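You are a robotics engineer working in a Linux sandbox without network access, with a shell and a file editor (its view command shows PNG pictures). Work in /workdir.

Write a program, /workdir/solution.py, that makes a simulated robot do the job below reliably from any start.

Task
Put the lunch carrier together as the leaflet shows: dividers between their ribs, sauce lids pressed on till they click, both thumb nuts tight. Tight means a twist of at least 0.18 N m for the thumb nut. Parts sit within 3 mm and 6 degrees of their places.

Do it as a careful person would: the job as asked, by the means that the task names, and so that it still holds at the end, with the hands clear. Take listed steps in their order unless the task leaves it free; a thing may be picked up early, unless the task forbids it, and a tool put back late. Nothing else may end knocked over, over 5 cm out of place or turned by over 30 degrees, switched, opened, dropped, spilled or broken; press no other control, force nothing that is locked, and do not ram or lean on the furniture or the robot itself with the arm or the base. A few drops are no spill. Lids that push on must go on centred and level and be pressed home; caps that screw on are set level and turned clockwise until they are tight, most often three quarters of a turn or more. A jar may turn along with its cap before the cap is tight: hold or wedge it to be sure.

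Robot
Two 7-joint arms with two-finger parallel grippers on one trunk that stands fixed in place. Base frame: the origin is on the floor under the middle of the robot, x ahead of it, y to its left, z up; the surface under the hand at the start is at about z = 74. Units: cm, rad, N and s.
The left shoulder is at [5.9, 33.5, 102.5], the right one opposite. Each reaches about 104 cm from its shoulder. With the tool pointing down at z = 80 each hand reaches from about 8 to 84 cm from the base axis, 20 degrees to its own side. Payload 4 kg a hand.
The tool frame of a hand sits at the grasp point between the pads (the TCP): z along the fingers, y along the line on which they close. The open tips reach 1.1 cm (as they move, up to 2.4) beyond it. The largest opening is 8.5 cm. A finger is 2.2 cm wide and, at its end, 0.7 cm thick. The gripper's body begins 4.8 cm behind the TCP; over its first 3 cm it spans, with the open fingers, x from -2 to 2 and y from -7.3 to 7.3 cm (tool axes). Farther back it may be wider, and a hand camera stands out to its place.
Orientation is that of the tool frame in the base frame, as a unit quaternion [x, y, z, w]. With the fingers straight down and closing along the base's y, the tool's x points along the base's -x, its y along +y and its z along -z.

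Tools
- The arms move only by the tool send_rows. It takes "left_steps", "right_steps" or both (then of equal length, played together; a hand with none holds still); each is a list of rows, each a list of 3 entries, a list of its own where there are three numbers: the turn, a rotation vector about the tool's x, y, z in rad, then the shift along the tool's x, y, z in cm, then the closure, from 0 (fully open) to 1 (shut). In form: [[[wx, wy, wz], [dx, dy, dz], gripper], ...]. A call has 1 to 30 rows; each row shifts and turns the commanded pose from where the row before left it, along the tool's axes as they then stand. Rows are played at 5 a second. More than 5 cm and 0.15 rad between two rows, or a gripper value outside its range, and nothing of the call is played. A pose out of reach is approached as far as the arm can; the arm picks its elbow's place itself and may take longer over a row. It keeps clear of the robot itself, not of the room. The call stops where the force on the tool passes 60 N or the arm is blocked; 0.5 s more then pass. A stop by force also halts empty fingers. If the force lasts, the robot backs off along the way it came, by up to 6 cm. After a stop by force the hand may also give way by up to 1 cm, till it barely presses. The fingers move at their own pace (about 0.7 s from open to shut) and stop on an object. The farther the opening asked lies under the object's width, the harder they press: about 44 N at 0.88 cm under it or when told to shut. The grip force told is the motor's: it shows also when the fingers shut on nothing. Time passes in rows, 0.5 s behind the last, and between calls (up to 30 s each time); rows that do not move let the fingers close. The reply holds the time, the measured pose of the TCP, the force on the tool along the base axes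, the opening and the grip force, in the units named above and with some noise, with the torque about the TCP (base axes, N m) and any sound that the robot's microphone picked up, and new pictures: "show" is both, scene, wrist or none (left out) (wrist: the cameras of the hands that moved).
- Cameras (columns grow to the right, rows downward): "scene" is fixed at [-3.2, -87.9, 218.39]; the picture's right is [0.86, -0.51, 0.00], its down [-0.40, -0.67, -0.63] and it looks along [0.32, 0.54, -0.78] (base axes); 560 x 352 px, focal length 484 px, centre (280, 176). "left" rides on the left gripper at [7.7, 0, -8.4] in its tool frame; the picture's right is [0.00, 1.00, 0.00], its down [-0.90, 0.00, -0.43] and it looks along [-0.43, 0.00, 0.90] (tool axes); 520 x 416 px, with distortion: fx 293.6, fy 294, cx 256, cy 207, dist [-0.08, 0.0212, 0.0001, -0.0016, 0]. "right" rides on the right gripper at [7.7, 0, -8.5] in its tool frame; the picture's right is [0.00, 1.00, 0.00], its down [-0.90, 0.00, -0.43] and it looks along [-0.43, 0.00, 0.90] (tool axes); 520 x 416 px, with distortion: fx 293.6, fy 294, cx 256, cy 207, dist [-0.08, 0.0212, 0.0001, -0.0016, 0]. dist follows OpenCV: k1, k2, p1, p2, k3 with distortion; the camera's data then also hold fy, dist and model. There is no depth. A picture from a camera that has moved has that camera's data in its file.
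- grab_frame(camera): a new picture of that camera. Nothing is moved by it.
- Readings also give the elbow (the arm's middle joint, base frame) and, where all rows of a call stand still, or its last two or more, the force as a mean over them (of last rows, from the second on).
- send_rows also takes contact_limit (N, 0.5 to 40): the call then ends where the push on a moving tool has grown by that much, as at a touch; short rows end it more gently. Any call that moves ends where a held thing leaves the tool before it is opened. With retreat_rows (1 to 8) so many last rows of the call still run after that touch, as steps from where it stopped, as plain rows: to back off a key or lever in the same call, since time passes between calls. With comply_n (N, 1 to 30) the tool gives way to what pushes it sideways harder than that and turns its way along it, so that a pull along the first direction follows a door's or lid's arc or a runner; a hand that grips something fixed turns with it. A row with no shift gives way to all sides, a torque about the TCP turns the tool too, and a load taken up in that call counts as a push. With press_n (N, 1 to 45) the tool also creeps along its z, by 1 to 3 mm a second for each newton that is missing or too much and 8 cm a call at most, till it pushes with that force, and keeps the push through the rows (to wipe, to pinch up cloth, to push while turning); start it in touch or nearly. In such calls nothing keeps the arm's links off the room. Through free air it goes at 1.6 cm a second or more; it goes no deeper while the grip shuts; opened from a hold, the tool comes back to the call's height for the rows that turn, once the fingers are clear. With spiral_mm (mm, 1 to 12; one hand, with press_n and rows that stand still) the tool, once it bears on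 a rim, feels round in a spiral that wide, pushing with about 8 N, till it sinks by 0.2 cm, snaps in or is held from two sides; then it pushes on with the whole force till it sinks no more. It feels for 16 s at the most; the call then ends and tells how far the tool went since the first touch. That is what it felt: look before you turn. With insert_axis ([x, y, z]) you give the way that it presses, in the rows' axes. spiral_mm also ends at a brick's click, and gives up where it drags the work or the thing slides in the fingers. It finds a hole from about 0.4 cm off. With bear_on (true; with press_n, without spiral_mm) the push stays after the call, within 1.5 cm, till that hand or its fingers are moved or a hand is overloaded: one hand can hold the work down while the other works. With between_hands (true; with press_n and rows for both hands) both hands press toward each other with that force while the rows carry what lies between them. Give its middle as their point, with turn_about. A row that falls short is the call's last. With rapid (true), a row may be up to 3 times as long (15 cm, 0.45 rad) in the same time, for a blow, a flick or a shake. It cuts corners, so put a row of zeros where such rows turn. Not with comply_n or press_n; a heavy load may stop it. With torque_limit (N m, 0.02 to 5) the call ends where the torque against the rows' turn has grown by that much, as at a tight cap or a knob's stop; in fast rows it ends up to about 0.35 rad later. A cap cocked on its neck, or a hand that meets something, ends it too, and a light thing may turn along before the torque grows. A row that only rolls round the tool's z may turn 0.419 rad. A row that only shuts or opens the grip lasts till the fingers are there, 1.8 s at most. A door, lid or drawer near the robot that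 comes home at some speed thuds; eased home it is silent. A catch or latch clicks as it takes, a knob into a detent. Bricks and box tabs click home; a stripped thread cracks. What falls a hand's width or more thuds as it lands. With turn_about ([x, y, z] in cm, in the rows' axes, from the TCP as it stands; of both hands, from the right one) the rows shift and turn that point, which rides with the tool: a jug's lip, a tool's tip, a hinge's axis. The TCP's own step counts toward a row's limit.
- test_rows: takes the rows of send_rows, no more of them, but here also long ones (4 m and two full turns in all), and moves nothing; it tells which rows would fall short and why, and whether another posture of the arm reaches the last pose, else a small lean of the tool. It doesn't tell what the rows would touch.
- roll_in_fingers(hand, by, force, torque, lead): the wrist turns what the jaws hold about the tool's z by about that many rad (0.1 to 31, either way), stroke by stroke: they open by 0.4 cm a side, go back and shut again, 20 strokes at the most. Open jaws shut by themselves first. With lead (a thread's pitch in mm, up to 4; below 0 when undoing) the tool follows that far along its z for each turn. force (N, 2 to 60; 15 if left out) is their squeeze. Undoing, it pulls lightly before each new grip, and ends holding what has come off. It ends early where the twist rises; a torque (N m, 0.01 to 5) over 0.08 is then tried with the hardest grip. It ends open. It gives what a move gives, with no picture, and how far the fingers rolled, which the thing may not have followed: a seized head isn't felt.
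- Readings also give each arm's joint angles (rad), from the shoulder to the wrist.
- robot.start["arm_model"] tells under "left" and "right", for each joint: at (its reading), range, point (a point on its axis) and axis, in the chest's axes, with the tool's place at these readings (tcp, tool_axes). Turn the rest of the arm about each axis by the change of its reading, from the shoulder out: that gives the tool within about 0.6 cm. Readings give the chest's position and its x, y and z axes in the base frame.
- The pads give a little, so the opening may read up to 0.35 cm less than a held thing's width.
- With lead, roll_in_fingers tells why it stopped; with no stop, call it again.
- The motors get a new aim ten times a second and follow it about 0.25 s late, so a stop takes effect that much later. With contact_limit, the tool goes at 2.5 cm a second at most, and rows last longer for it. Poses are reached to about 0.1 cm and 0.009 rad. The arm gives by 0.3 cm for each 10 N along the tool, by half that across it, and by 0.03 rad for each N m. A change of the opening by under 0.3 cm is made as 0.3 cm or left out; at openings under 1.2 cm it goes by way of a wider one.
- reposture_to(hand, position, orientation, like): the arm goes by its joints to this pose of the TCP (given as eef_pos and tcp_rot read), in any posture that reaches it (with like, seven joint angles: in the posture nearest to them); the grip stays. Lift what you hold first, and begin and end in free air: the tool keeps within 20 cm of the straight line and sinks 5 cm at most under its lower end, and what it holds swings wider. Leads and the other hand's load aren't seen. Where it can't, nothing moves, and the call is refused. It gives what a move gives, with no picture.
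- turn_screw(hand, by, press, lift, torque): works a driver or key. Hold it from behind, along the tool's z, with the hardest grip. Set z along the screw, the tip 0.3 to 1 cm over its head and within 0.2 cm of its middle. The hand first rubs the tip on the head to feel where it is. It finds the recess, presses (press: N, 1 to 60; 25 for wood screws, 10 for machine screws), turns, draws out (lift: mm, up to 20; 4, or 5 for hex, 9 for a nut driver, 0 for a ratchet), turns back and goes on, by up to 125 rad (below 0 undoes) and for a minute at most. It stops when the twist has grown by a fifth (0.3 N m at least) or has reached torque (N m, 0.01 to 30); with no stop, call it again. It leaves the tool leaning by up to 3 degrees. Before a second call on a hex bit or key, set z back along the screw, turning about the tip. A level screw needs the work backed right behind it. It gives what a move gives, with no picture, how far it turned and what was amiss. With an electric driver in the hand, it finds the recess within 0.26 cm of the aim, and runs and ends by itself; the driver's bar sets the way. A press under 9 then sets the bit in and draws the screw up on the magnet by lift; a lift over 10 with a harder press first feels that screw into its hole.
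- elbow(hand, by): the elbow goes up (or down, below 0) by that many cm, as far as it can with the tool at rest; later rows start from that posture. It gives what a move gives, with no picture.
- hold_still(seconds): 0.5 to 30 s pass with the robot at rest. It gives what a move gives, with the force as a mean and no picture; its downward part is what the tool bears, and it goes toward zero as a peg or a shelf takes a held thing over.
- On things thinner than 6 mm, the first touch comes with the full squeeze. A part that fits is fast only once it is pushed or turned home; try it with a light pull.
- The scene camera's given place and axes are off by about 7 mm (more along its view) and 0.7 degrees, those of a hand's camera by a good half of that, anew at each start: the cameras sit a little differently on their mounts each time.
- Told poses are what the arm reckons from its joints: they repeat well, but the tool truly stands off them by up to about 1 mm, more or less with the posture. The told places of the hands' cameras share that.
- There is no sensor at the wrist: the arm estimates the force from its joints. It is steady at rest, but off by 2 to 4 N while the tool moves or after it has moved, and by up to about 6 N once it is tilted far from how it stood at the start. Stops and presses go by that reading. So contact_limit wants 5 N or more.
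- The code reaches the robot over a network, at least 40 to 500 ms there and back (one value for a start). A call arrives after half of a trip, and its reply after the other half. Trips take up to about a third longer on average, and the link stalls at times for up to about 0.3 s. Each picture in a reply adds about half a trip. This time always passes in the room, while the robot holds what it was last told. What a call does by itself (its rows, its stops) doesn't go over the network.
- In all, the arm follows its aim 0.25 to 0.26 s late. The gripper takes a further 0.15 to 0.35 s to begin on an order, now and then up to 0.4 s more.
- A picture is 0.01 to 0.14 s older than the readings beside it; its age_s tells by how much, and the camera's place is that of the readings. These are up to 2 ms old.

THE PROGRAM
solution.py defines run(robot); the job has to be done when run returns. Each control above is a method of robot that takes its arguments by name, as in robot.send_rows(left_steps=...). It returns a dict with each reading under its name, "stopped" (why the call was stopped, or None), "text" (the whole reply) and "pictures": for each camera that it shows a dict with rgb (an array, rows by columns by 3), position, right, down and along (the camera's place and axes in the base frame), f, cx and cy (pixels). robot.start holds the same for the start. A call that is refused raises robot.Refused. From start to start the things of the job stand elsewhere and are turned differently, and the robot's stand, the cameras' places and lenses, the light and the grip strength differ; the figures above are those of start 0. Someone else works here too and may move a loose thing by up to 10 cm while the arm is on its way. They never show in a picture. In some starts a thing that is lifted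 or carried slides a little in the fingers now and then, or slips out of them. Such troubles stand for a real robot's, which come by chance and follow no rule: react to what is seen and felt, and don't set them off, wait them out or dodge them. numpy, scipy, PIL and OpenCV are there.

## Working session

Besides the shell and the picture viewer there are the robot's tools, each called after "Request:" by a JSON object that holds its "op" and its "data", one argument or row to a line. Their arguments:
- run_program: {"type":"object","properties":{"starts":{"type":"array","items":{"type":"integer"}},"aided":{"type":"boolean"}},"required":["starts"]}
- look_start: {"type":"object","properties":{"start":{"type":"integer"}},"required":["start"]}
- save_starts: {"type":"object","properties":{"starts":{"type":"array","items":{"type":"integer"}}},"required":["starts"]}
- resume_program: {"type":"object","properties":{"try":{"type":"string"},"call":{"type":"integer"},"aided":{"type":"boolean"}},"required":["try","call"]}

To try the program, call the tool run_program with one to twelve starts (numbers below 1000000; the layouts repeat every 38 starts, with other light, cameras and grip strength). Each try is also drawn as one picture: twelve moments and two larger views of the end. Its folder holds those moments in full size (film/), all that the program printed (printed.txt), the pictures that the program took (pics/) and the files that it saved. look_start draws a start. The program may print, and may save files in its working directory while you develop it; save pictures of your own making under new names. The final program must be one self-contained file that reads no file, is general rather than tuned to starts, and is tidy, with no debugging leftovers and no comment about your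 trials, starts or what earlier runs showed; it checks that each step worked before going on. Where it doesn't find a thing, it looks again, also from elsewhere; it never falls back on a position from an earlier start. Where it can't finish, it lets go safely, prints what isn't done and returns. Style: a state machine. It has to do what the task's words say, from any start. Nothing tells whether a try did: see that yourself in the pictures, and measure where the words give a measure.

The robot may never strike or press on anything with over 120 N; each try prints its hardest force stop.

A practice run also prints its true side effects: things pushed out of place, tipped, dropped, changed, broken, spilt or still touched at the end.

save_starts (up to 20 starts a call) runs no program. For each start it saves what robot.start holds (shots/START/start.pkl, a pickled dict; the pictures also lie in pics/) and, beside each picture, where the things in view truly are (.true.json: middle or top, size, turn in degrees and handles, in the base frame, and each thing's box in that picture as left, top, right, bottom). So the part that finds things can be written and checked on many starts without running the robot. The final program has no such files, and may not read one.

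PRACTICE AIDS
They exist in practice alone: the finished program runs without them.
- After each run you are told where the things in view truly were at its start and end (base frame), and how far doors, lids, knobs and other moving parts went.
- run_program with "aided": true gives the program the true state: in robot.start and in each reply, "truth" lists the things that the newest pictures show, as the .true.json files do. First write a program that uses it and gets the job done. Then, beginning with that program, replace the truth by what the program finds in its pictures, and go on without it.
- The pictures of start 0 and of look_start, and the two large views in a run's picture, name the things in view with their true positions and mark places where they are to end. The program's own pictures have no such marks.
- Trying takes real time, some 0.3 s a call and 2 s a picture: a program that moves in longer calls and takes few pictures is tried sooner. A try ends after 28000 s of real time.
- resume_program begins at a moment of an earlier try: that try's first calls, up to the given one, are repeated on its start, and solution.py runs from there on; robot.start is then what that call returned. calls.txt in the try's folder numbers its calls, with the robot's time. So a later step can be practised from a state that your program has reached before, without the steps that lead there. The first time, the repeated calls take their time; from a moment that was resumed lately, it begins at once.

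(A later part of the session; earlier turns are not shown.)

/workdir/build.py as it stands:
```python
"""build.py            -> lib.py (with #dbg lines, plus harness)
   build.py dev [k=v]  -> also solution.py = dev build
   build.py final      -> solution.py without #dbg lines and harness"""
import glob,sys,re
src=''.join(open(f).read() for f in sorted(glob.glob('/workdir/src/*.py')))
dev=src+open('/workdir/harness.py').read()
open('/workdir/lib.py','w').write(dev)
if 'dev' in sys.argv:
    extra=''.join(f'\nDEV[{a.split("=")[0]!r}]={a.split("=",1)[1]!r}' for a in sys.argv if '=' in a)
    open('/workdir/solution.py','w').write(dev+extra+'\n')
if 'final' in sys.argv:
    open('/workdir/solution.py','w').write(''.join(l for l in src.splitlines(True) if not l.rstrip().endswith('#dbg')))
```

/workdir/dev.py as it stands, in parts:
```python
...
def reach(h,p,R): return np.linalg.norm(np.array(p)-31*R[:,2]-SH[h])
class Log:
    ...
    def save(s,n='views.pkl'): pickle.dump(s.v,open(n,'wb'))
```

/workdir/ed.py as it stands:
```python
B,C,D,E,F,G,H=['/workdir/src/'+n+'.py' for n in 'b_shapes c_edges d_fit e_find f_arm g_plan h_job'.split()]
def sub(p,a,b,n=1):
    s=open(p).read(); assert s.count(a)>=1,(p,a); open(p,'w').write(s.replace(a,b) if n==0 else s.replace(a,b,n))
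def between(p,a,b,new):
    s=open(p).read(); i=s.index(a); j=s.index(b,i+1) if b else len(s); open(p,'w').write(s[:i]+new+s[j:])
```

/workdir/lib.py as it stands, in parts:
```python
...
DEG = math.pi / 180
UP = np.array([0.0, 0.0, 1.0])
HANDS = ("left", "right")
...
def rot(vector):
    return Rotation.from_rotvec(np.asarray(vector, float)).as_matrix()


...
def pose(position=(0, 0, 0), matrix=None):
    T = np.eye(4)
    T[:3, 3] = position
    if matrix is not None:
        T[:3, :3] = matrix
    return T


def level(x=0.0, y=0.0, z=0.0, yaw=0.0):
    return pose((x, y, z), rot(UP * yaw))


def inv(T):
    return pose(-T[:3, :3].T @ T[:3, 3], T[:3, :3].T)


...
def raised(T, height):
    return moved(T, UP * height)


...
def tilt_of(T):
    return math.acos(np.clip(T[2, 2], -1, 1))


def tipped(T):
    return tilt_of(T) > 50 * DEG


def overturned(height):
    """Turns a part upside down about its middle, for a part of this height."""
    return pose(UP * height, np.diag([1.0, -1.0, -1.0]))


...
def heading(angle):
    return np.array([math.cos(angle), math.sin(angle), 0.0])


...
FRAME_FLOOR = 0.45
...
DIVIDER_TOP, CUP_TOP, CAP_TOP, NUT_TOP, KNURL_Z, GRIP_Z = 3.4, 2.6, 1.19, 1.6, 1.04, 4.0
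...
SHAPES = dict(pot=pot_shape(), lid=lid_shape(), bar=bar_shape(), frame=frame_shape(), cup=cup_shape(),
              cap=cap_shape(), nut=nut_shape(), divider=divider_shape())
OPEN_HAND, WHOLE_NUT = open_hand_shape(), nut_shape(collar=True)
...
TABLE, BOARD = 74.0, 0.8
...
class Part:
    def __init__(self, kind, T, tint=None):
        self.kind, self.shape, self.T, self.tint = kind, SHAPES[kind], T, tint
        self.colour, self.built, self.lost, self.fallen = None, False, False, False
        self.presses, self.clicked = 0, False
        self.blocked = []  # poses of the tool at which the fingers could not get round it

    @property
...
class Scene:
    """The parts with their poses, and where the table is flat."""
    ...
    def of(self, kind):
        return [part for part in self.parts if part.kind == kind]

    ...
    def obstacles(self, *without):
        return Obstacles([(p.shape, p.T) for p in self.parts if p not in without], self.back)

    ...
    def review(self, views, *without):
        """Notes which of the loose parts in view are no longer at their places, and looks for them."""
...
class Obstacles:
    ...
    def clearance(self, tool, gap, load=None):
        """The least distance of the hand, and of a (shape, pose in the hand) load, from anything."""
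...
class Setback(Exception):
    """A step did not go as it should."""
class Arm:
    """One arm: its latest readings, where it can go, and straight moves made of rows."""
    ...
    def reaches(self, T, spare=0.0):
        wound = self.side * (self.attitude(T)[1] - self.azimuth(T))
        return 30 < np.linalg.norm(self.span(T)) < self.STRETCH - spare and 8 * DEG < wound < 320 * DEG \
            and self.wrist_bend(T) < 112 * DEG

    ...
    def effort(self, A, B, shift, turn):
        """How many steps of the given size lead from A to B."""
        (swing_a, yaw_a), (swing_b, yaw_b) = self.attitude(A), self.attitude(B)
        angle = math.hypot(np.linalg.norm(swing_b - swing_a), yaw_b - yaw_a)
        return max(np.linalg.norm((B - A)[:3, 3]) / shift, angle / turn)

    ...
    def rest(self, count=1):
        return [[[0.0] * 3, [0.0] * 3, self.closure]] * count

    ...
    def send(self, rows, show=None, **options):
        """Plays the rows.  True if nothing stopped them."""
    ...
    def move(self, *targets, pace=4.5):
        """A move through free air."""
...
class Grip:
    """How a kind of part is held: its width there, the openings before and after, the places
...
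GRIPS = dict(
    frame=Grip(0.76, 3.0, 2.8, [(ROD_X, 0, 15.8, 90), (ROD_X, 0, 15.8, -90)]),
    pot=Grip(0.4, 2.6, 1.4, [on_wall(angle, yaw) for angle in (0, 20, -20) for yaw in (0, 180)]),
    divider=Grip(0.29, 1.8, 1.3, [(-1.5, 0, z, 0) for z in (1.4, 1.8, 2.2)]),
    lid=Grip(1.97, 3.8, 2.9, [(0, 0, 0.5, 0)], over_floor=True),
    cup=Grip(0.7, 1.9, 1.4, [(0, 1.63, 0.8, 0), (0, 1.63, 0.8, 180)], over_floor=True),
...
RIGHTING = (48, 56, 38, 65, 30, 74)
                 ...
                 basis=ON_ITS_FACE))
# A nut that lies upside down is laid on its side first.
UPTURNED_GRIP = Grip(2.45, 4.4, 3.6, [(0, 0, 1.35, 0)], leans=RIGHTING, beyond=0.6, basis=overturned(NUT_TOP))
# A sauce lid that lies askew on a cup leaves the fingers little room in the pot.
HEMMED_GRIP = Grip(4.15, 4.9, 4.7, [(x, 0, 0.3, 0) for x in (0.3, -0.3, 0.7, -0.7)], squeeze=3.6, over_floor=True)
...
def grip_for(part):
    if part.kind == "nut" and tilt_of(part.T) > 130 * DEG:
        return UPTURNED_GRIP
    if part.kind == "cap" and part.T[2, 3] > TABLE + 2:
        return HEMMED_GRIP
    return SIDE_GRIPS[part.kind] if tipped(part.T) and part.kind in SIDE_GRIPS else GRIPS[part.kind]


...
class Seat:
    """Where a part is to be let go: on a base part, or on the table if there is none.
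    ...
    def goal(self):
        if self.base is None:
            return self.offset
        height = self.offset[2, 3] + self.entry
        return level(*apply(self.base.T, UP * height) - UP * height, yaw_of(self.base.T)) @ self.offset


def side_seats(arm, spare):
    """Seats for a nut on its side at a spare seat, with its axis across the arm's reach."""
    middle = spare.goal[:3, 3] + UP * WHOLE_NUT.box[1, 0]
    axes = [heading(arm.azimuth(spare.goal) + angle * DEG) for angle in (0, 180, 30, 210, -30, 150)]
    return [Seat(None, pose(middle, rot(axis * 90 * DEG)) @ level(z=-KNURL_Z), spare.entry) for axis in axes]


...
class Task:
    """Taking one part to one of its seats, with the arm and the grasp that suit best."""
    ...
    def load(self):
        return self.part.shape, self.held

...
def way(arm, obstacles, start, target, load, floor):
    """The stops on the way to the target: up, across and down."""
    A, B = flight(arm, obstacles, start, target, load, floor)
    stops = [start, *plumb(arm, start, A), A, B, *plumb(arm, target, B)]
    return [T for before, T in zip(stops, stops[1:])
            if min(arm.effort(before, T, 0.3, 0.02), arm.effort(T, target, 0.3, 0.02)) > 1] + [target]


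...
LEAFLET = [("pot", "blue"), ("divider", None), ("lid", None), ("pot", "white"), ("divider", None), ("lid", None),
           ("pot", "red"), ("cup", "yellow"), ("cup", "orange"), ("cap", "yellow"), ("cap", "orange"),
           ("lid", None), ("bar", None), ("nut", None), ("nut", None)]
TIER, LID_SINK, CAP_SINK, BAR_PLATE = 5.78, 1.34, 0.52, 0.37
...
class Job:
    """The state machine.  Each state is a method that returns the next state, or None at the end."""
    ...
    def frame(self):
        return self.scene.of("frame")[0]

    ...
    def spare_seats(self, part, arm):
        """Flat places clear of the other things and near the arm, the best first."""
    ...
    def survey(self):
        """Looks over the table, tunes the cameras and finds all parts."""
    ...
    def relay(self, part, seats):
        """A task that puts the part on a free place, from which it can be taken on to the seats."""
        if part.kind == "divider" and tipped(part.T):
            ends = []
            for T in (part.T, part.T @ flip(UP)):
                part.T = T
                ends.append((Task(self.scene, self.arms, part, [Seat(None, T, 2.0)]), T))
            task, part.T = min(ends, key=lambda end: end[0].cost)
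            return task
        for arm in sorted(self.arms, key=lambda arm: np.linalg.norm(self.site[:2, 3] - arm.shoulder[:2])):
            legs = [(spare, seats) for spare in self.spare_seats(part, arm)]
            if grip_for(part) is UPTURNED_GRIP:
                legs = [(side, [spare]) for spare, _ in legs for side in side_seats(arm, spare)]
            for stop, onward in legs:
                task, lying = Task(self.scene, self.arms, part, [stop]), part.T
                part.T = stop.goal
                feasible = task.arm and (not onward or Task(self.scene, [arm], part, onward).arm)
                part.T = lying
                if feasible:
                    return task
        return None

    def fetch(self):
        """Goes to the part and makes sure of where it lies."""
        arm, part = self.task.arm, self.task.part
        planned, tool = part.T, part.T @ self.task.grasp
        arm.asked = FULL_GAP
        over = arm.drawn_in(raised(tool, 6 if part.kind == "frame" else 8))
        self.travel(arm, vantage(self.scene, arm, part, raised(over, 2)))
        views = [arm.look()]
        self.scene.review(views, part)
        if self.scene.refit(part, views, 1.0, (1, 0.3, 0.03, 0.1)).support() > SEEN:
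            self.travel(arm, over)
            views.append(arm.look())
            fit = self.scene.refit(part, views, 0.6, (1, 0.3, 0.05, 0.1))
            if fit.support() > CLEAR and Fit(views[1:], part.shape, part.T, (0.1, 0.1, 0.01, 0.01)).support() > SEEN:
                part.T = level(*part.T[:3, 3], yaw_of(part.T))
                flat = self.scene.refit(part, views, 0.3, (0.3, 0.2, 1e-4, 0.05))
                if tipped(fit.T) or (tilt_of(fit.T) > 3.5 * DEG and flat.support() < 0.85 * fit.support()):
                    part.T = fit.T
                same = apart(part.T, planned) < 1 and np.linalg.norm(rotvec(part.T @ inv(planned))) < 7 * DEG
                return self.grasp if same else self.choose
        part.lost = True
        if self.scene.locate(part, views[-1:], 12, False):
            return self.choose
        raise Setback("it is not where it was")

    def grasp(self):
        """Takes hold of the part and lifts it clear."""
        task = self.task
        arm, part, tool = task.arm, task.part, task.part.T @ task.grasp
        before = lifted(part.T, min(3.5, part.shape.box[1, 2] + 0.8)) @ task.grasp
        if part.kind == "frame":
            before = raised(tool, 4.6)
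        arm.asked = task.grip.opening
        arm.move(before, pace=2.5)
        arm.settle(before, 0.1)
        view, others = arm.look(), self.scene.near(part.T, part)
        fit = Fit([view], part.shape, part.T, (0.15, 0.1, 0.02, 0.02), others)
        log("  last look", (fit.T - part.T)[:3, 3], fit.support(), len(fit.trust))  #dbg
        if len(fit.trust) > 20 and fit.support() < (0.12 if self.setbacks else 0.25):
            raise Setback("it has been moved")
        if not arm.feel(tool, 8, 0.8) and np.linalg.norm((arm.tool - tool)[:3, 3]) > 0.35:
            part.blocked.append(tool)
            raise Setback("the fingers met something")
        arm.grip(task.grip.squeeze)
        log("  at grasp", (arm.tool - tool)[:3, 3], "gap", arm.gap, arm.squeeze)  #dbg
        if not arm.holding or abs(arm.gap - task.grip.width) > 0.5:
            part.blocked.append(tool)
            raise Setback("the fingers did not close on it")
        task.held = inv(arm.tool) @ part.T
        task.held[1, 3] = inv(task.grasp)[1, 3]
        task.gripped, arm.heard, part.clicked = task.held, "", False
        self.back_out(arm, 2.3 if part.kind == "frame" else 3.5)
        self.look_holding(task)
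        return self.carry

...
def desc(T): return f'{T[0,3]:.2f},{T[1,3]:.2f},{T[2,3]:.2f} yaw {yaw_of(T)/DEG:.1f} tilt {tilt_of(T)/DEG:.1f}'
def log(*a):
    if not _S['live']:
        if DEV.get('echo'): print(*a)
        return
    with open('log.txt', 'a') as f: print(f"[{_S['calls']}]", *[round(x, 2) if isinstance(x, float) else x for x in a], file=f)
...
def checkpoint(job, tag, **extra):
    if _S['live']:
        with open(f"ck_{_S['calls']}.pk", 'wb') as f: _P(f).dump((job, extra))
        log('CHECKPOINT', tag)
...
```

```bash
cd /workdir && python - <<'E'
from PIL import Image, ImageDraw
import glob,json,os
fs=sorted(glob.glob('runs/036_start216/pics/*.png'))
for f in fs[-52:]:
    d=json.load(open(f[:-4]+'.json')); print(os.path.basename(f)[:-4],[round(x) for x in d['position']],end='; ')
sel=fs[-50:-26:2]
W=Image.new('RGB',(4*390,3*312))
for i,f in enumerate(sel):
    c=Image.open(f).resize((390,312),Image.LANCZOS)
    ImageDraw.Draw(c).text((4,4),f[-14:],fill='yellow')
    W.paste(c,((i%4)*390,(i//4)*312))
W.save('/tmp/m.png')
E
sed -n 130,152p src/b_shapes.py
```

```text
320_left [57, 7, 107]; 322_left [60, 26, 97]; 325_left [50, 27, 95]; 327_left [50, 27, 90]; 331_left [50, 27, 90]; 333_left [56, 3, 107]; 335_left [50, -1, 99]; 343_left [50, -1, 103]; 346_left [59, 1, 106]; 348_left [50, 25, 97]; 350_left [56, 17, 95]; 352_left [56, 17, 90]; 356_left [56, 17, 90]; 362_left [52, 10, 108]; 364_left [68, 9, 108]; 366_left [68, 24, 108]; 368_left [56, 19, 99]; 370_left [66, 20, 91]; 375_left [66, 20, 86]; 382_left [50, 5, 108]; 384_left [65, 3, 108]; 386_left [67, 18, 108]; 389_left [50, 5, 108]; 391_left [65, 3, 108]; 393_left [67, 18, 109]; 395_left [50, 5, 108]; 397_left [65, 3, 108]; 399_left [67, 18, 108]; 402_left [50, 5, 108]; 404_left [65, 3, 108];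 406_left [67, 18, 108]; 408_left [64, 8, 99]; 410_left [67, 17, 92]; 414_left [67, 18, 87]; 422_left [50, 5, 108]; 424_left [65, 3, 108]; 426_left [67, 18, 108]; 428_left [50, 5, 108]; 430_left [65, 3, 108]; 432_left [67, 18, 108]; 435_left [50, 5, 108]; 437_left [65, 3, 108]; 439_left [67, 18, 108]; 441_left [50, 5, 108]; 443_left [65, 3, 108]; 445_left [67, 18, 108]; 448_left [50, 5, 108]; 450_left [65, 3, 108]; 452_left [67, 18, 108]; 454_left [50, 5, 108]; 456_left [65, 3, 108]; 458_left [67, 18, 108];         s.solids += [("wall", x, 0.25, 0.0, ROD_TOP - 0.1)]
    return s.done(ring(3.0, FRAME_FLOOR))


def cup_shape():
    s = Shape()
    s.circle("rim", 1.98, CUP_TOP, 32)
    s.circle("rim", 1.68, CUP_TOP, 32, hole=True)
    s.bar("wall", (0, 0, 0.3), (0, 0, 2.4), 1.98, 6)
    s.circle("wall", 1.98, 0.0, 32, foot=True)
    s.solids += [("wall", 0.0, 1.85, 0.0, 2.55), ("disc", 0.0, 1.85, 0.1)]
    return s.done(np.vstack([ring(1.98, 1.4), ring(1.83, CUP_TOP), ring(1.68, 1.8)]))


def cap_shape():
    s = Shape()
    s.circle("top", 2.01, CAP_TOP, 40)
    s.circle("rim", 2.1, 1.08, 40, border=True)
    s.circle("wall", 2.1, 0.5, 40, foot=True)
    s.solids += [("disc", 0.0, 1.95, 1.0), ("disc", 0.0, 2.0, 0.65)]
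    return s.done(np.vstack([ring(1.3, CAP_TOP), ring(2.1, 0.85), ring(1.85, 0.5)]))
```

View /tmp/m.png

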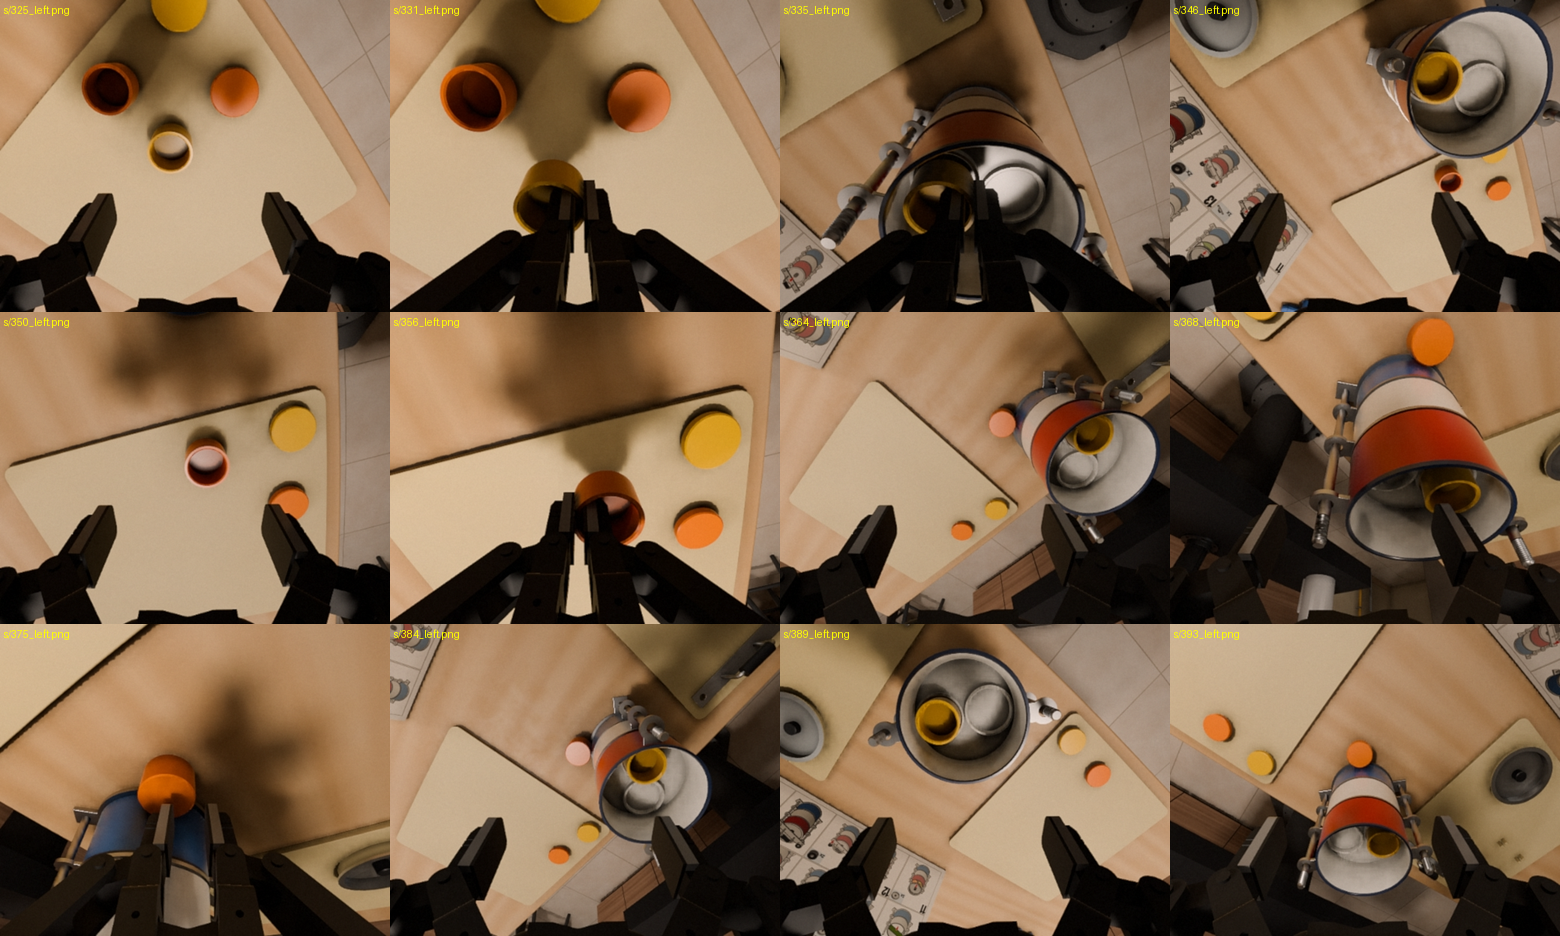

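View /workdir/runs/036_start213/film.png

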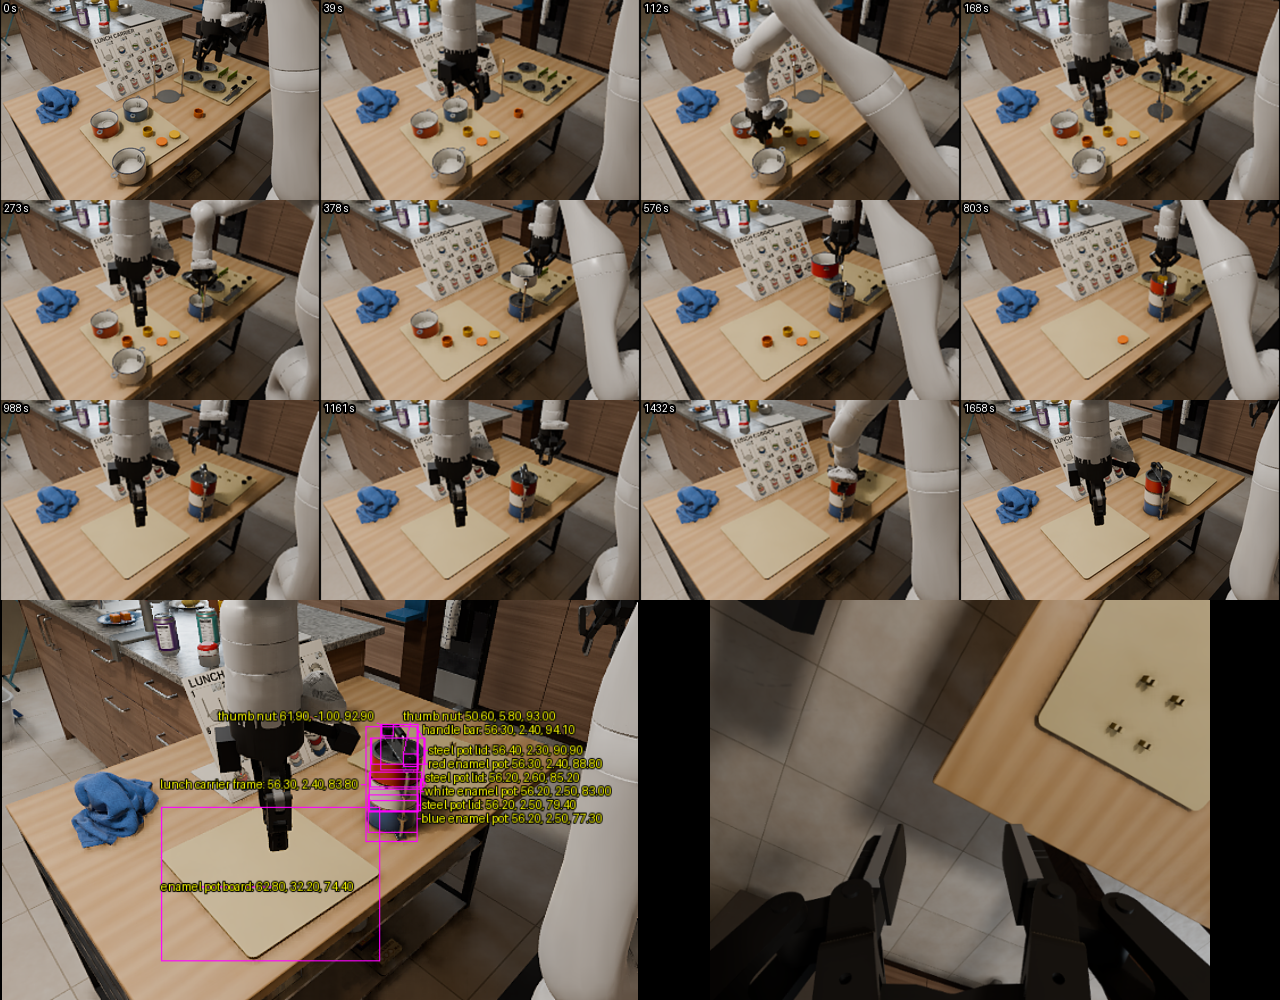

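```bash
cd /workdir && export OMP_NUM_THREADS=1 && python build.py && cat > /tmp/near.py <<'E'
import sys; sys.path.insert(0,'/workdir')
import lib, numpy as np, time, pickle
from lib import *
class R: pass
r=R(); r.start=pickle.load(open('shots/0/start.pkl','rb'))
arms=[Arm(r,n) for n in HANDS]
sc=Scene()
fr=Part('frame',level(53,7,74,-45*DEG))
pots=[Part('pot',fr.T@level(z=FRAME_FLOOR+k*TIER)) for k in range(3)]
kind=sys.argv[1]
p=Part(kind,level()); sc.parts=[fr,*pots,p]
seats=[Seat(None,level(58,30,74.8),1.4),Seat(None,level(58,-18,74.8),1.4)]
base=GRIPS[kind].leans
for ang in (45,90,0):
  for rad in ((7.5,8.7,10) if kind!='nut' else (6.9,8,9.5)):
    p.T=level(*(fr.T[:3,3]+rad*heading(ang*DEG))[:2],74)
    out=[]
    for leans in (base,(32,42)):
        GRIPS[kind].leans=leans
        t=time.time(); task=Task(sc,arms[:1],p,seats[:1]); out.append((task.arm and round(task.cost,1),round(time.time()-t,1)))
    print(kind,ang,rad,out,flush=True)
E
(timeout 100 python /tmp/near.py cap; timeout 60 python /tmp/near.py nut) > /tmp/a.txt & timeout 130 python /tmp/near.py cup > /tmp/b.txt; wait; cat /tmp/a.txt /tmp/b.txt
```

```text
cap 45 7.5 [(np.float64(10.1), 6.3), (np.float64(4.3), 1.4)]
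cap 45 8.7 [(np.float64(8.3), 5.0), (np.float64(3.7), 1.1)]
cap 45 10 [(np.float64(6.3), 4.6), (np.float64(3.7), 2.2)]
cap 90 7.5 [(np.float64(10.0), 5.6), (np.float64(4.1), 1.5)]
cap 90 8.7 [(np.float64(8.2), 5.3), (np.float64(3.4), 1.4)]
cap 90 10 [(np.float64(6.2), 3.4), (np.float64(3.3), 1.1)]
cap 0 7.5 [(np.float64(10.0), 5.6), (np.float64(5.1), 1.2)]
cap 0 8.7 [(np.float64(8.4), 4.7), (np.float64(4.1), 1.1)]
cap 0 10 [(np.float64(6.5), 3.3), (np.float64(4.0), 0.9)]
nut 45 6.9 [(np.float64(10.2), 2.8), (np.float64(4.4), 0.6)]
nut 45 8 [(np.float64(9.4), 2.9), (np.float64(4.2), 0.6)]
nut 45 9.5 [(np.float64(7.1), 2.3), (np.float64(3.7), 0.5)]
nut 90 6.9 [(np.float64(10.1), 2.8), (np.float64(4.4), 0.7)]
nut 90 8 [(np.float64(9.3), 2.9), (np.float64(3.9), 0.7)]
nut 90 9.5 [(np.float64(7.0), 2.3), (np.float64(3.3), 0.6)]
nut 0 6.9 [(np.float64(10.1), 2.7), (None, 0.9)]
nut 0 8 [(np.float64(9.4), 2.6), (np.float64(4.7), 0.5)]
nut 0 9.5 [(np.float64(7.2), 2.1), (np.float64(3.9), 0.4)]
cup 45 7.5 [(np.float64(8.8), 6.4), (np.float64(4.1), 1.2)]
cup 45 8.7 [(np.float64(7.3), 5.1), (np.float64(3.7), 1.1)]
cup 45 10 [(np.float64(5.0), 3.1), (np.float64(3.6), 1.2)]
cup 90 7.5 [(np.float64(8.7), 6.1), (np.float64(3.4), 1.3)]
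cup 90 8.7 [(np.float64(7.2), 4.8), (np.float64(3.3), 1.2)]
cup 90 10 [(np.float64(4.8), 2.3), (np.float64(3.2), 1.2)]
cup 0 7.5 [(np.float64(8.8), 5.5), (np.float64(4.3), 1.1)]
cup 0 8.7 [(np.float64(7.3), 4.5), (np.float64(4.2), 1.1)]
cup 0 10 [(np.float64(5.0), 2.2), (np.float64(4.1), 1.0)]
```

```bash
cd /workdir && sed -n 1,70p src/b_shapes.py; grep -n "def overturned" -A4 src/*.py; grep -n "SUSPICION\|^SEEN\|CLEAR =\|WHOLE_NUT" src/*.py | head; grep -n "def view_of" -A14 src/*.py; grep -n "def find_held(" -A22 src/e_find.py; sed -n 146,166p src/e_find.py
```

```text
# ---------------------------------------------------------------- shapes of the parts

class Shape:
    """Sample points along the edges of a part, and the solids that can hide such points.

    Each sample has a tangent, the normals of the two faces that meet there, a side ("out") and
    whether that side is brighter (+1), darker (-1) or either (0).  A "border" sample counts only
    where one of its faces is turned away.  On round bars the sample lies on the axis and the
    visible edge runs "beside" it.
    """
    FIELDS = ("point", "tangent", "face_a", "face_b", "out", "beside", "bright", "border", "group")

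    def __init__(self):
        self.rows, self.solids, self.groups = [], [], []

    def _add(self, name, point, tangent, face_a, face_b, out, beside=0.0, bright=0, border=False):
        if name not in self.groups:
            self.groups.append(name)
        vectors = [np.broadcast_to(np.asarray(v, float), point.shape)
                   for v in (point, tangent, face_a, face_b, out)]
        scalars = [np.full(len(point), v)
                   for v in (float(beside), bright, border or bright > 0, self.groups.index(name))]
        self.rows.append(vectors + scalars)

    @staticmethod
    def _arc(radius, z, x, count, span):
        angle = span[0] + (np.arange(count) + 0.5) * (span[1] - span[0]) / count
        radial = np.stack([np.cos(angle), np.sin(angle), 0 * angle], 1)
        return radial * radius + (x, 0, z), np.cross(UP, radial), radial

    def circle(self, name, radius, z, count, x=0.0, hole=False, foot=False, bright=0, border=False,
               span=(0, 2 * math.pi)):
        point, tangent, radial = self._arc(radius, z, x, count, span)
        side = -radial if hole else radial
        self._add(name, point, tangent, -UP if foot else UP, side, side, bright=bright, border=border)

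    def line(self, name, start, end, count, face_a, face_b, bright=0):
        start, end = np.asarray(start, float), np.asarray(end, float)
        point = start + ((np.arange(count) + 0.5) / count)[:, None] * (end - start)
        self._add(name, point, unit(end - start), face_a, face_b, face_b, bright=bright)

    def bar(self, name, start, end, radius, count, bright=0):
        start, end = np.asarray(start, float), np.asarray(end, float)
        point = start + ((np.arange(count) + 0.5) / count)[:, None] * (end - start)
        for beside in (-radius, radius):
            self._add(name, point, unit(end - start), 0, 0, 0, beside, bright)

    def done(self, skin=None):
        """The skin is a set of points on surfaces that show the part's colour."""
        self.skin = skin
        for k, field in enumerate(self.FIELDS):
            setattr(self, field, np.concatenate([row[k] for row in self.rows]))
        slim = np.abs(self.beside) < 0.9
        self.balls, self.radii = self.point[slim], np.abs(self.beside[slim])
        self.box = np.array([(self.balls - self.radii[:, None]).min(0) * (1, 1, 0),
                             (self.balls + self.radii[:, None]).max(0)])
        return self

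    def lowest(self, turn):
        """How far the shape reaches down from its origin when it has this turn."""
        return float(min((self.balls @ turn[2] - self.radii).min(), 0.0))


def ring(radius, z, count=12):
    return np.array([radius * heading(2 * math.pi * k / count) + UP * z for k in range(count)])


X, Y = np.eye(3)[:2]
src/a_base.py:74:def overturned(height):
src/a_base.py-75-    """Turns a part upside down about its middle, for a part of this height."""
src/a_base.py-76-    return pose(UP * height, np.diag([1.0, -1.0, -1.0]))
src/a_base.py-77-
src/a_base.py-78-
src/b_shapes.py:194:OPEN_HAND, WHOLE_NUT = open_hand_shape(), nut_shape(collar=True)
src/e_find.py:147:    starts = [search(views, WHOLE_NUT, [pose(middle, turn) @ level(z=-KNURL_Z)], shifts, 1.5, others)
src/e_find.py:149:    fit = max((Fit(views, WHOLE_NUT, T, (0.5, 0.5, 0.3, 0.3), others, widths=(2, 1.5, 1.2)) for T in starts),
src/e_find.py:163:SUSPICION = (-0.8, -0.5, 0.8, 0.9), (0.3, 0.12, 0.12, 0.0)
src/e_find.py:328:        for support, new in sorted(found, key=lambda entry: np.interp(entry[1].T[2, 2], *SUSPICION) - entry[0]):
src/g_plan.py:97:    middle = spare.goal[:3, 3] + UP * WHOLE_NUT.box[1, 0]
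src/c_edges.py:88:def view_of(camera, picture, tcp, gap):
src/c_edges.py-89-    """The camera's told axes give the tool's turn more finely than the readings do."""
src/c_edges.py-90-    axes = np.stack([picture["right"], picture["down"], picture["along"]], 1)
src/c_edges.py-91-    turn = Rotation.from_matrix(axes @ MOUNT[:3, :3].T).as_matrix()
src/c_edges.py-92-    return View(camera, picture["rgb"], pose(tcp, turn), gap)
src/c_edges.py-93-
src/c_edges.py-94-
src/c_edges.py-95-def outline(shape, eye):
src/c_edges.py-96-    """The samples' places, outward sides and visibility from the eye, all in the part's frame."""
src/c_edges.py-97-    sight = shape.point - eye
src/c_edges.py-98-    across = sight - shape.tangent * (sight * shape.tangent).sum(1, keepdims=True)
src/c_edges.py-99-    distance = np.maximum(np.linalg.norm(across, axis=1), 1e-6)
src/c_edges.py-100-    ratio = np.clip(shape.beside / distance, -1, 1)
src/c_edges.py-101-    side = np.cross(shape.tangent, across) / distance[:, None]
src/c_edges.py-102-    shift = side * np.sqrt(1 - ratio ** 2)[:, None] - across * (ratio / distance)[:, None]
    middle, shifts = apply(rough, UP * KNURL_Z), grid((0.6, 0.6, 0.6), 0.15)
    starts = [search(views, WHOLE_NUT, [pose(middle, turn) @ level(z=-KNURL_Z)], shifts, 1.5, others)
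              for turn in leanings(180)]
    fit = max((Fit(views, WHOLE_NUT, T, (0.5, 0.5, 0.3, 0.3), others, widths=(2, 1.5, 1.2)) for T in starts),
              key=Fit.support)
    reverse = fit.T @ overturned(2 * KNURL_Z)
    log("  nut", desc(fit.T), fit.support(), mouth(fit.T), mouth(reverse), len(views))  #dbg
    if fit.support() < SEEN:
        return rough
    return reverse if mouth(reverse) > mouth(fit.T) + 2 * math.sin(tilt_of(fit.T)) ** 2 else fit.T


# ---------------------------------------------------------------- what is known of the table

STOCK = dict(frame=1, pot=3, lid=3, bar=1, divider=2, cup=2, cap=2, nut=2)
LARGE = ("frame", "pot", "lid")
TABLE, BOARD = 74.0, 0.8
SUSPICION = (-0.8, -0.5, 0.8, 0.9), (0.3, 0.12, 0.12, 0.0)
AREA = np.array([(36.0, -52.0, TABLE), (92.0, 78.0, TABLE + 7)])
```

```bash
cd /workdir && export OMP_NUM_THREADS=1 && python - <<'E'
from ed import *
sub(G,'''# A nut that lies upside down is laid on its side first.
UPTURNED_GRIP = Grip(2.45, 4.4, 3.6, [(0, 0, 1.35, 0)], leans=RIGHTING, beyond=0.6, basis=overturned(NUT_TOP))
''','''# A cup or nut that lies upside down is laid on its side first.
UPTURNED_GRIPS = dict(
    cup=Grip(3.96, 6.0, 5.4, [(0, 0, 1.5, 0)], squeeze=3.4, leans=RIGHTING, beyond=0.6, basis=overturned(CUP_TOP)),
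    nut=Grip(2.45, 4.4, 3.6, [(0, 0, 1.35, 0)], leans=RIGHTING, beyond=0.6, basis=overturned(NUT_TOP)))
''')
sub(G,'''    if part.kind == "nut" and tilt_of(part.T) > 130 * DEG:
        return UPTURNED_GRIP
''','''    if part.kind in UPTURNED_GRIPS and tilt_of(part.T) > 130 * DEG:
        return UPTURNED_GRIPS[part.kind]
''')
sub(G,'''def side_seats(arm, spare):
    """Seats for a nut on its side at a spare seat, with its axis across the arm's reach."""
    middle = spare.goal[:3, 3] + UP * WHOLE_NUT.box[1, 0]
''','''def side_seats(arm, kind, spare):
    """Seats for a cup or nut on its side at a spare seat, with its axis across the arm's reach."""
    shape, waist = (WHOLE_NUT, KNURL_Z) if kind == "nut" else (SHAPES[kind], CUP_TOP / 2)
    middle = spare.goal[:3, 3] + UP * shape.box[1, 0]
''')
sub(G,'''level(z=-KNURL_Z), spare.entry)''','''level(z=-waist), spare.entry)''')
sub(H,'''            if grip_for(part) is UPTURNED_GRIP:
                legs = [(side, [spare]) for spare, _ in legs for side in side_seats(arm, spare)]
''','''            if grip_for(part) in UPTURNED_GRIPS.values():
                legs = [(side, [spare]) for spare, _ in legs for side in side_seats(arm, part.kind, spare)]
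''')
sub(E,'''        self.presses, self.clicked = 0, False
''','''        self.presses, self.clicked = 0, False
        self.upturned = False  # felt to stand upside down
''')
sub(H,'''            part.blocked.append(tool)
            raise Setback("the fingers met something")
        arm.grip(task.grip.squeeze)
''','''            part.blocked.append(tool)
            part.upturned = task.grip is GRIPS["cup"] and part.fallen and arm.tool[2, 3] > tool[2, 3] + 1
            raise Setback("the fingers met something")
        arm.grip(task.grip.squeeze)
''')
sub(H,'''        task.gripped, arm.heard, part.clicked = task.held, "", False
''','''        task.gripped, arm.heard, part.clicked, part.upturned = task.held, "", False, False
''')
sub(H,'''                scene.review(views, part)
                if part.kind == "cap"''','''                scene.review(views, part)
                if part.upturned and not tipped(part.T):
                    part.T = part.T @ overturned(CUP_TOP)
                if part.kind == "cap"''')
E
cat > exp/cup.py <<'E'
import os
def main(robot):
    start = int(os.getcwd().split('start')[-1].split('_')[0].strip('/'))
    job = Job(robot); job.survey(); scene = job.scene
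    def until(state, stop):
        while state and not stop(state):
            log("STATE", state.__name__, job.task and job.task.part); checkpoint(job, state.__name__)
            try: state = state()
            except (Setback, robot.Refused) as s:
                job.setbacks += 1; log("SETBACK", s); print('setback', s)
                state = job.recover if job.setbacks < 5 else None
        return state
    part = next(p for p in scene.of('cup') if p.colour == 'orange'); home = part.T; found = None
    grip = Grip(3.96, 6.0, 5.4, [(0, 0, 1.5, 0)], squeeze=3.4, leans=(62, 56), beyond=0.6)
    keep = GRIPS['cup']; GRIPS['cup'] = grip
    task = Task(scene, job.arms, part, [Seat(None, home, 1.4)]); GRIPS['cup'] = keep
    arm = task.arm
    if not arm: print('no way to tip'); return
    job.task = task; job.fetch(); job.grasp()
    for tilt in (160, 150):
      for spare in job.spare_seats(part, arm)[:5]:
        for yaw in range(0, 360, 15):
            for spin in range(0, 360, 15):
                T = pose(spare.goal[:3, 3] + UP * 6.0, rot(UP * yaw * DEG) @ rot(X * tilt * DEG) @ rot(UP * spin * DEG))
                tool = T @ inv(task.held)
                if tool[2, 2] < 0.16 and abs(tool[2, 1]) < 0.15 and arm.reaches(tool, 2) and arm.reaches(raised(tool, 8)) and scene.obstacles(part).clearance(tool, 6) > 0.5:
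                    c = arm.effort(arm.tool, tool, 100, 1)
                    if not found or c < found[0]: found = c, tool
        if found: break
      if found: break
    if not found: print('no way to drop'); return
    arm.move(*way(arm, scene.obstacles(part), arm.tool, found[1], task.load, TABLE + 4))
    log('DROP', desc(arm.tool @ task.held))
    arm.grip(6.0); arm.send(arm.rest(3))
    LEAFLET[:] = [('cup', 'orange')]; job.frame.built = True
    Job.seats = lambda *a: [Seat(None, home, 1.4)]
    Job.fit_base = lambda *a: True
    state = until(job.recover, lambda s: s == job.choose)
    print('found', desc(part.T))
    if start % 2 and tilt_of(part.T) > 130 * DEG: part.T = part.T @ overturned(CUP_TOP)
    until(state, lambda s: s == job.carry and job.task.grip is GRIPS['cup'])
    print('end', desc(part.T), job.task.arm and job.task.arm.gap)
E
python build.py dev script=cup && cat > /tmp/near2.py <<'E'
import sys; sys.path.insert(0,'/workdir')
import lib, numpy as np, time, pickle
from lib import *
class R: pass
r=R(); r.start=pickle.load(open('shots/0/start.pkl','rb'))
arms=[Arm(r,n) for n in HANDS]
sc=Scene()
fr=Part('frame',level(53,7,74,-45*DEG))
pots=[Part('pot',fr.T@level(z=FRAME_FLOOR+k*TIER)) for k in range(3)]
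p=Part('cup',level()); sc.parts=[fr,*pots,p]
spare=Seat(None,level(58,30,74.8),1.4)
for ang,rad in ((41,7.4),(90,7.5),(90,14)):
    p.T=level(*(fr.T[:3,3]+rad*heading(ang*DEG))[:2],74.1)@overturned(CUP_TOP); keep=p.T
    out=[]; t=time.time()
    for side in side_seats(arms[0],'cup',spare):
        p.T=keep; task=Task(sc,arms,p,[side]); p.T=side.goal
        ok=task.arm and Task(sc,arms[:1],p,[spare]).arm
        out.append((task.arm and task.arm.name,bool(ok)))
        if ok: break
    print(ang,rad,out,round(time.time()-t,1),flush=True)
E
timeout 60 python /tmp/near2.py
```

```text
41 7.4 [('left', True)] 2.5
90 7.5 [('left', True)] 2.2
90 14 [('left', True)] 2.0
```

Request:
{"op": "run_program", "data": {
  "starts": [10,15,28,31],
  "aided": true
}}

```text
start 10: the program ran to its end; ended at 121 s after 41 calls; force stops 0; side effects: vianda cup1 is still touched; picture: runs/037_start10/film.png
truly, at the start (base frame, cm): lunch carrier frame middle [70.3, 9.1, 83.8], turned -127.0 degrees; blue enamel pot middle [71.0, 29.5, 77.5], turned -45.0 degrees; steel pot lid middle [72.7, -10.5, 75.6], turned -90.0 degrees; pot divider middle [62.2, -25.0, 76.5], turned -90.0 degrees; white enamel pot middle [52.1, 47.5, 77.5], turned 70.0 degrees; steel pot lid middle [72.7, -25.0, 75.6], turned -90.0 degrees; pot divider middle [56.7, -25.0, 76.5], turned -90.0 degrees; red enamel pot middle [71.0, 44.2, 77.5], turned -45.0 degrees; steel pot lid middle [58.9, -10.5, 75.6], turned -90.0 degrees; yellow sauce cup middle [58.2, 33.0, 76.1], turned -90.0 degrees; orange sauce cup middle [58.2, 25.8, 76.1], turned -90.0 degrees; handle bar middle [48.9, -12.0, 77.2], turned -90.0 degrees; yellow sauce lid middle [50.7, 25.8, 75.4], turned 180.0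 degrees; thumb nut middle [51.7, -25.1, 75.6], turned 139.0 degrees; orange sauce lid middle [50.7, 33.0, 75.4], turned 180.0 degrees; thumb nut middle [49.9, -31.9, 75.6], turned -134.0 degrees
truly, at the end (base frame, cm): lunch carrier frame middle [70.3, 9.1, 83.8], turned -127.0 degrees; blue enamel pot middle [71.0, 29.5, 77.5], turned -45.0 degrees; steel pot lid middle [72.7, -10.5, 75.6], turned -90.0 degrees; pot divider middle [62.2, -25.0, 76.5], turned -90.0 degrees; white enamel pot middle [52.1, 47.5, 77.5], turned 70.0 degrees; steel pot lid middle [72.7, -25.0, 75.6], turned -90.0 degrees; pot divider middle [56.7, -25.0, 76.5], turned -90.0 degrees; red enamel pot middle [71.0, 44.2, 77.5], turned -45.0 degrees; steel pot lid middle [58.9, -10.5, 75.6], turned -90.0 degrees; yellow sauce cup middle [58.2, 33.0, 76.1], turned -90.0 degrees; orange sauce cup middle [58.2, 25.8, 79.6], turned -90.0 degrees; handle bar middle [48.9, -12.0, 77.2], turned -90.0 degrees; yellow sauce lid middle [50.7, 25.8, 75.4], turned 180.0 degrees; thumb nut middle [51.7, -25.1, 75.6], turned 139.0 degrees; orange sauce lid middle [50.7, 33.0, 75.4], turned 180.0 degrees; thumb nut middle [49.9, -31.9, 75.6], turned -134.0 degrees
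no way to drop

start 15: the program ran to its end; ended at 119 s after 41 calls; force stops 0; side effects: vianda cup1 is still touched; picture: runs/037_start15/film.png
truly, at the start (base frame, cm): lunch carrier frame middle [68.8, 9.8, 83.8], turned 180.0 degrees; blue enamel pot middle [69.9, 29.7, 77.5], turned -47.0 degrees; steel pot lid middle [72.7, -10.5, 75.6], turned -90.0 degrees; pot divider middle [62.2, -25.0, 76.5], turned -90.0 degrees; white enamel pot middle [49.5, 46.4, 77.5], turned 5.0 degrees; steel pot lid middle [72.7, -25.0, 75.6], turned -90.0 degrees; pot divider middle [56.7, -25.0, 76.5], turned -90.0 degrees; red enamel pot middle [70.3, 44.4, 77.5], turned -47.0 degrees; steel pot lid middle [58.9, -10.5, 75.6], turned -90.0 degrees; yellow sauce cup middle [57.2, 33.6, 76.1], turned -92.0 degrees; orange sauce cup middle [57.0, 26.4, 76.1], turned -92.0 degrees; handle bar middle [56.9, -37.3, 76.4], turned -167.0 degrees; yellow sauce lid middle [49.5, 26.6, 75.4], turned 178.0 degrees; thumb nut middle [51.4, -24.7, 75.6], turned 126.0 degrees; orange sauce lid middle [49.7, 33.8, 75.4], turned 178.0 degrees; thumb nut middle [49.7, -30.3, 75.6], turned 180.0 degrees
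truly, at the end (base frame, cm): lunch carrier frame middle [68.8, 9.8, 83.8], turned 180.0 degrees; blue enamel pot middle [69.9, 29.7, 77.5], turned -47.0 degrees; steel pot lid middle [72.7, -10.5, 75.6], turned -90.0 degrees; pot divider middle [62.2, -25.0, 76.5], turned -90.0 degrees; white enamel pot middle [49.5, 46.4, 77.5], turned 5.0 degrees; steel pot lid middle [72.7, -25.0, 75.6], turned -90.0 degrees; pot divider middle [56.7, -25.0, 76.5], turned -90.0 degrees; red enamel pot middle [70.3, 44.4, 77.5], turned -47.0 degrees; steel pot lid middle [58.9, -10.5, 75.6], turned -90.0 degrees; yellow sauce cup middle [57.2, 33.6, 76.1], turned -92.0 degrees; orange sauce cup middle [57.0, 26.4, 79.6], turned -92.0 degrees; handle bar middle [56.9, -37.3, 76.4], turned -167.0 degrees; yellow sauce lid middle [49.5, 26.6, 75.4], turned 178.0 degrees; thumb nut middle [51.4, -24.7, 75.6], turned 126.0 degrees; orange sauce lid middle [49.7, 33.8, 75.4], turned 178.0 degrees; thumb nut middle [49.7, -30.3, 75.6], turned 180.0 degrees
no way to drop

start 28: the program ran to its end; ended at 123 s after 43 calls; force stops 0; side effects: vianda cup1 is still touched; picture: runs/037_start28/film.png
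truly, at the start (base frame, cm): lunch carrier frame middle [60.8, 8.7, 83.8], turned 45.0 degrees; blue enamel pot middle [71.0, 29.5, 77.5], turned -45.0 degrees; steel pot lid middle [72.7, -10.5, 75.6], turned -90.0 degrees; pot divider middle [62.2, -25.0, 76.5], turned -90.0 degrees; white enamel pot middle [53.2, 47.5, 77.5], turned -78.0 degrees; steel pot lid middle [72.7, -25.0, 75.6], turned -90.0 degrees; pot divider middle [56.7, -25.0, 76.5], turned -90.0 degrees; red enamel pot middle [71.0, 44.2, 77.5], turned -45.0 degrees; steel pot lid middle [58.3, -12.0, 75.6], turned -11.0 degrees; yellow sauce cup middle [58.2, 33.0, 76.1], turned -90.0 degrees; orange sauce cup middle [58.2, 25.8, 76.1], turned -90.0 degrees; handle bar middle [48.9, -12.0, 77.2], turned -90.0 degrees; yellow sauce lid middle [50.7, 25.8, 75.4], turned 180.0 degrees; thumb nut middle [49.7, -24.5, 75.6], turned 180.0 degrees; orange sauce lid middle [50.7, 33.0, 75.4], turned 180.0 degrees; thumb nut middle [51.6, -32.1, 75.6], turned -2.0 degrees
truly, at the end (base frame, cm): lunch carrier frame middle [60.8, 8.7, 83.8], turned 45.0 degrees; blue enamel pot middle [71.0, 29.5, 77.5], turned -45.0 degrees; steel pot lid middle [72.7, -10.5, 75.6], turned -90.0 degrees; pot divider middle [62.2, -25.0, 76.5], turned -90.0 degrees; white enamel pot middle [53.2, 47.5, 77.5], turned -78.0 degrees; steel pot lid middle [72.7, -25.0, 75.6], turned -90.0 degrees; pot divider middle [56.7, -25.0, 76.5], turned -90.0 degrees; red enamel pot middle [71.0, 44.2, 77.5], turned -45.0 degrees; steel pot lid middle [58.3, -12.0, 75.6], turned -11.0 degrees; yellow sauce cup middle [58.2, 33.0, 76.1], turned -90.0 degrees; orange sauce cup middle [58.2, 25.7, 79.6], turned -90.0 degrees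; handle bar middle [48.9, -12.0, 77.2], turned -90.0 degrees; thumb nut middle [49.7, -24.5, 75.6], turned 180.0 degrees; orange sauce lid middle [50.7, 33.0, 75.4], turned 180.0 degrees; thumb nut middle [51.6, -32.1, 75.6], turned -2.0 degrees; enamel pot board middle [62.7, 37.0, 74.4], turned -90.0 degrees
no way to drop

start 31: the program ran to its end; ended at 116 s after 41 calls; force stops 0; side effects: vianda cup1 is still touched; picture: runs/037_start31/film.png
truly, at the start (base frame, cm): lunch carrier frame middle [61.6, 2.4, 83.8], turned -10.0 degrees; blue enamel pot middle [71.0, 24.5, 77.5], turned -45.0 degrees; steel pot lid middle [74.7, -14.4, 75.6], turned -125.0 degrees; pot divider middle [64.1, -31.0, 76.5], turned -85.0 degrees; white enamel pot middle [47.5, 44.7, 77.5], turned -59.0 degrees; steel pot lid middle [74.6, -30.2, 75.6], turned -85.0 degrees; pot divider middle [58.6, -31.5, 76.5], turned -85.0 degrees; red enamel pot middle [71.0, 39.2, 77.5], turned -45.0 degrees; steel pot lid middle [59.6, -16.8, 75.6], turned -85.0 degrees; yellow sauce cup middle [58.2, 28.0, 76.1], turned -90.0 degrees; orange sauce cup middle [58.2, 20.8, 76.1], turned -90.0 degrees; handle bar middle [49.8, -19.1, 77.2], turned -85.0 degrees; yellow sauce lid middle [50.7, 20.8, 75.4], turned 180.0 degrees; thumb nut middle [51.6, -31.5, 75.6], turned -175.0 degrees; orange sauce lid middle [50.7, 28.0, 75.4], turned 180.0 degrees; thumb nut middle [52.1, -37.3, 75.6], turned -175.0 degrees
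truly, at the end (base frame, cm): lunch carrier frame middle [61.6, 2.4, 83.8], turned -10.0 degrees; blue enamel pot middle [71.0, 24.5, 77.5], turned -45.0 degrees; steel pot lid middle [74.7, -14.4, 75.6], turned -125.0 degrees; pot divider middle [64.1, -31.0, 76.5], turned -85.0 degrees; white enamel pot middle [47.5, 44.7, 77.5], turned -59.0 degrees; steel pot lid middle [74.6, -30.2, 75.6], turned -85.0 degrees; pot divider middle [58.6, -31.5, 76.5], turned -85.0 degrees; red enamel pot middle [71.0, 39.2, 77.5], turned -45.0 degrees; steel pot lid middle [59.6, -16.8, 75.6], turned -85.0 degrees; yellow sauce cup middle [58.2, 28.0, 76.1], turned -90.0 degrees; orange sauce cup middle [58.2, 20.8, 79.6], turned -90.0 degrees; handle bar middle [49.8, -19.1, 77.2], turned -85.0 degrees; thumb nut middle [51.6, -31.5, 75.6], turned -175.0 degrees; orange sauce lid middle [50.7, 28.0, 75.4], turned 180.0 degrees; thumb nut middle [52.1, -37.3, 75.6], turned -175.0 degrees; enamel pot board middle [62.7, 32.0, 74.4], turned -90.0 degrees
no way to drop
```

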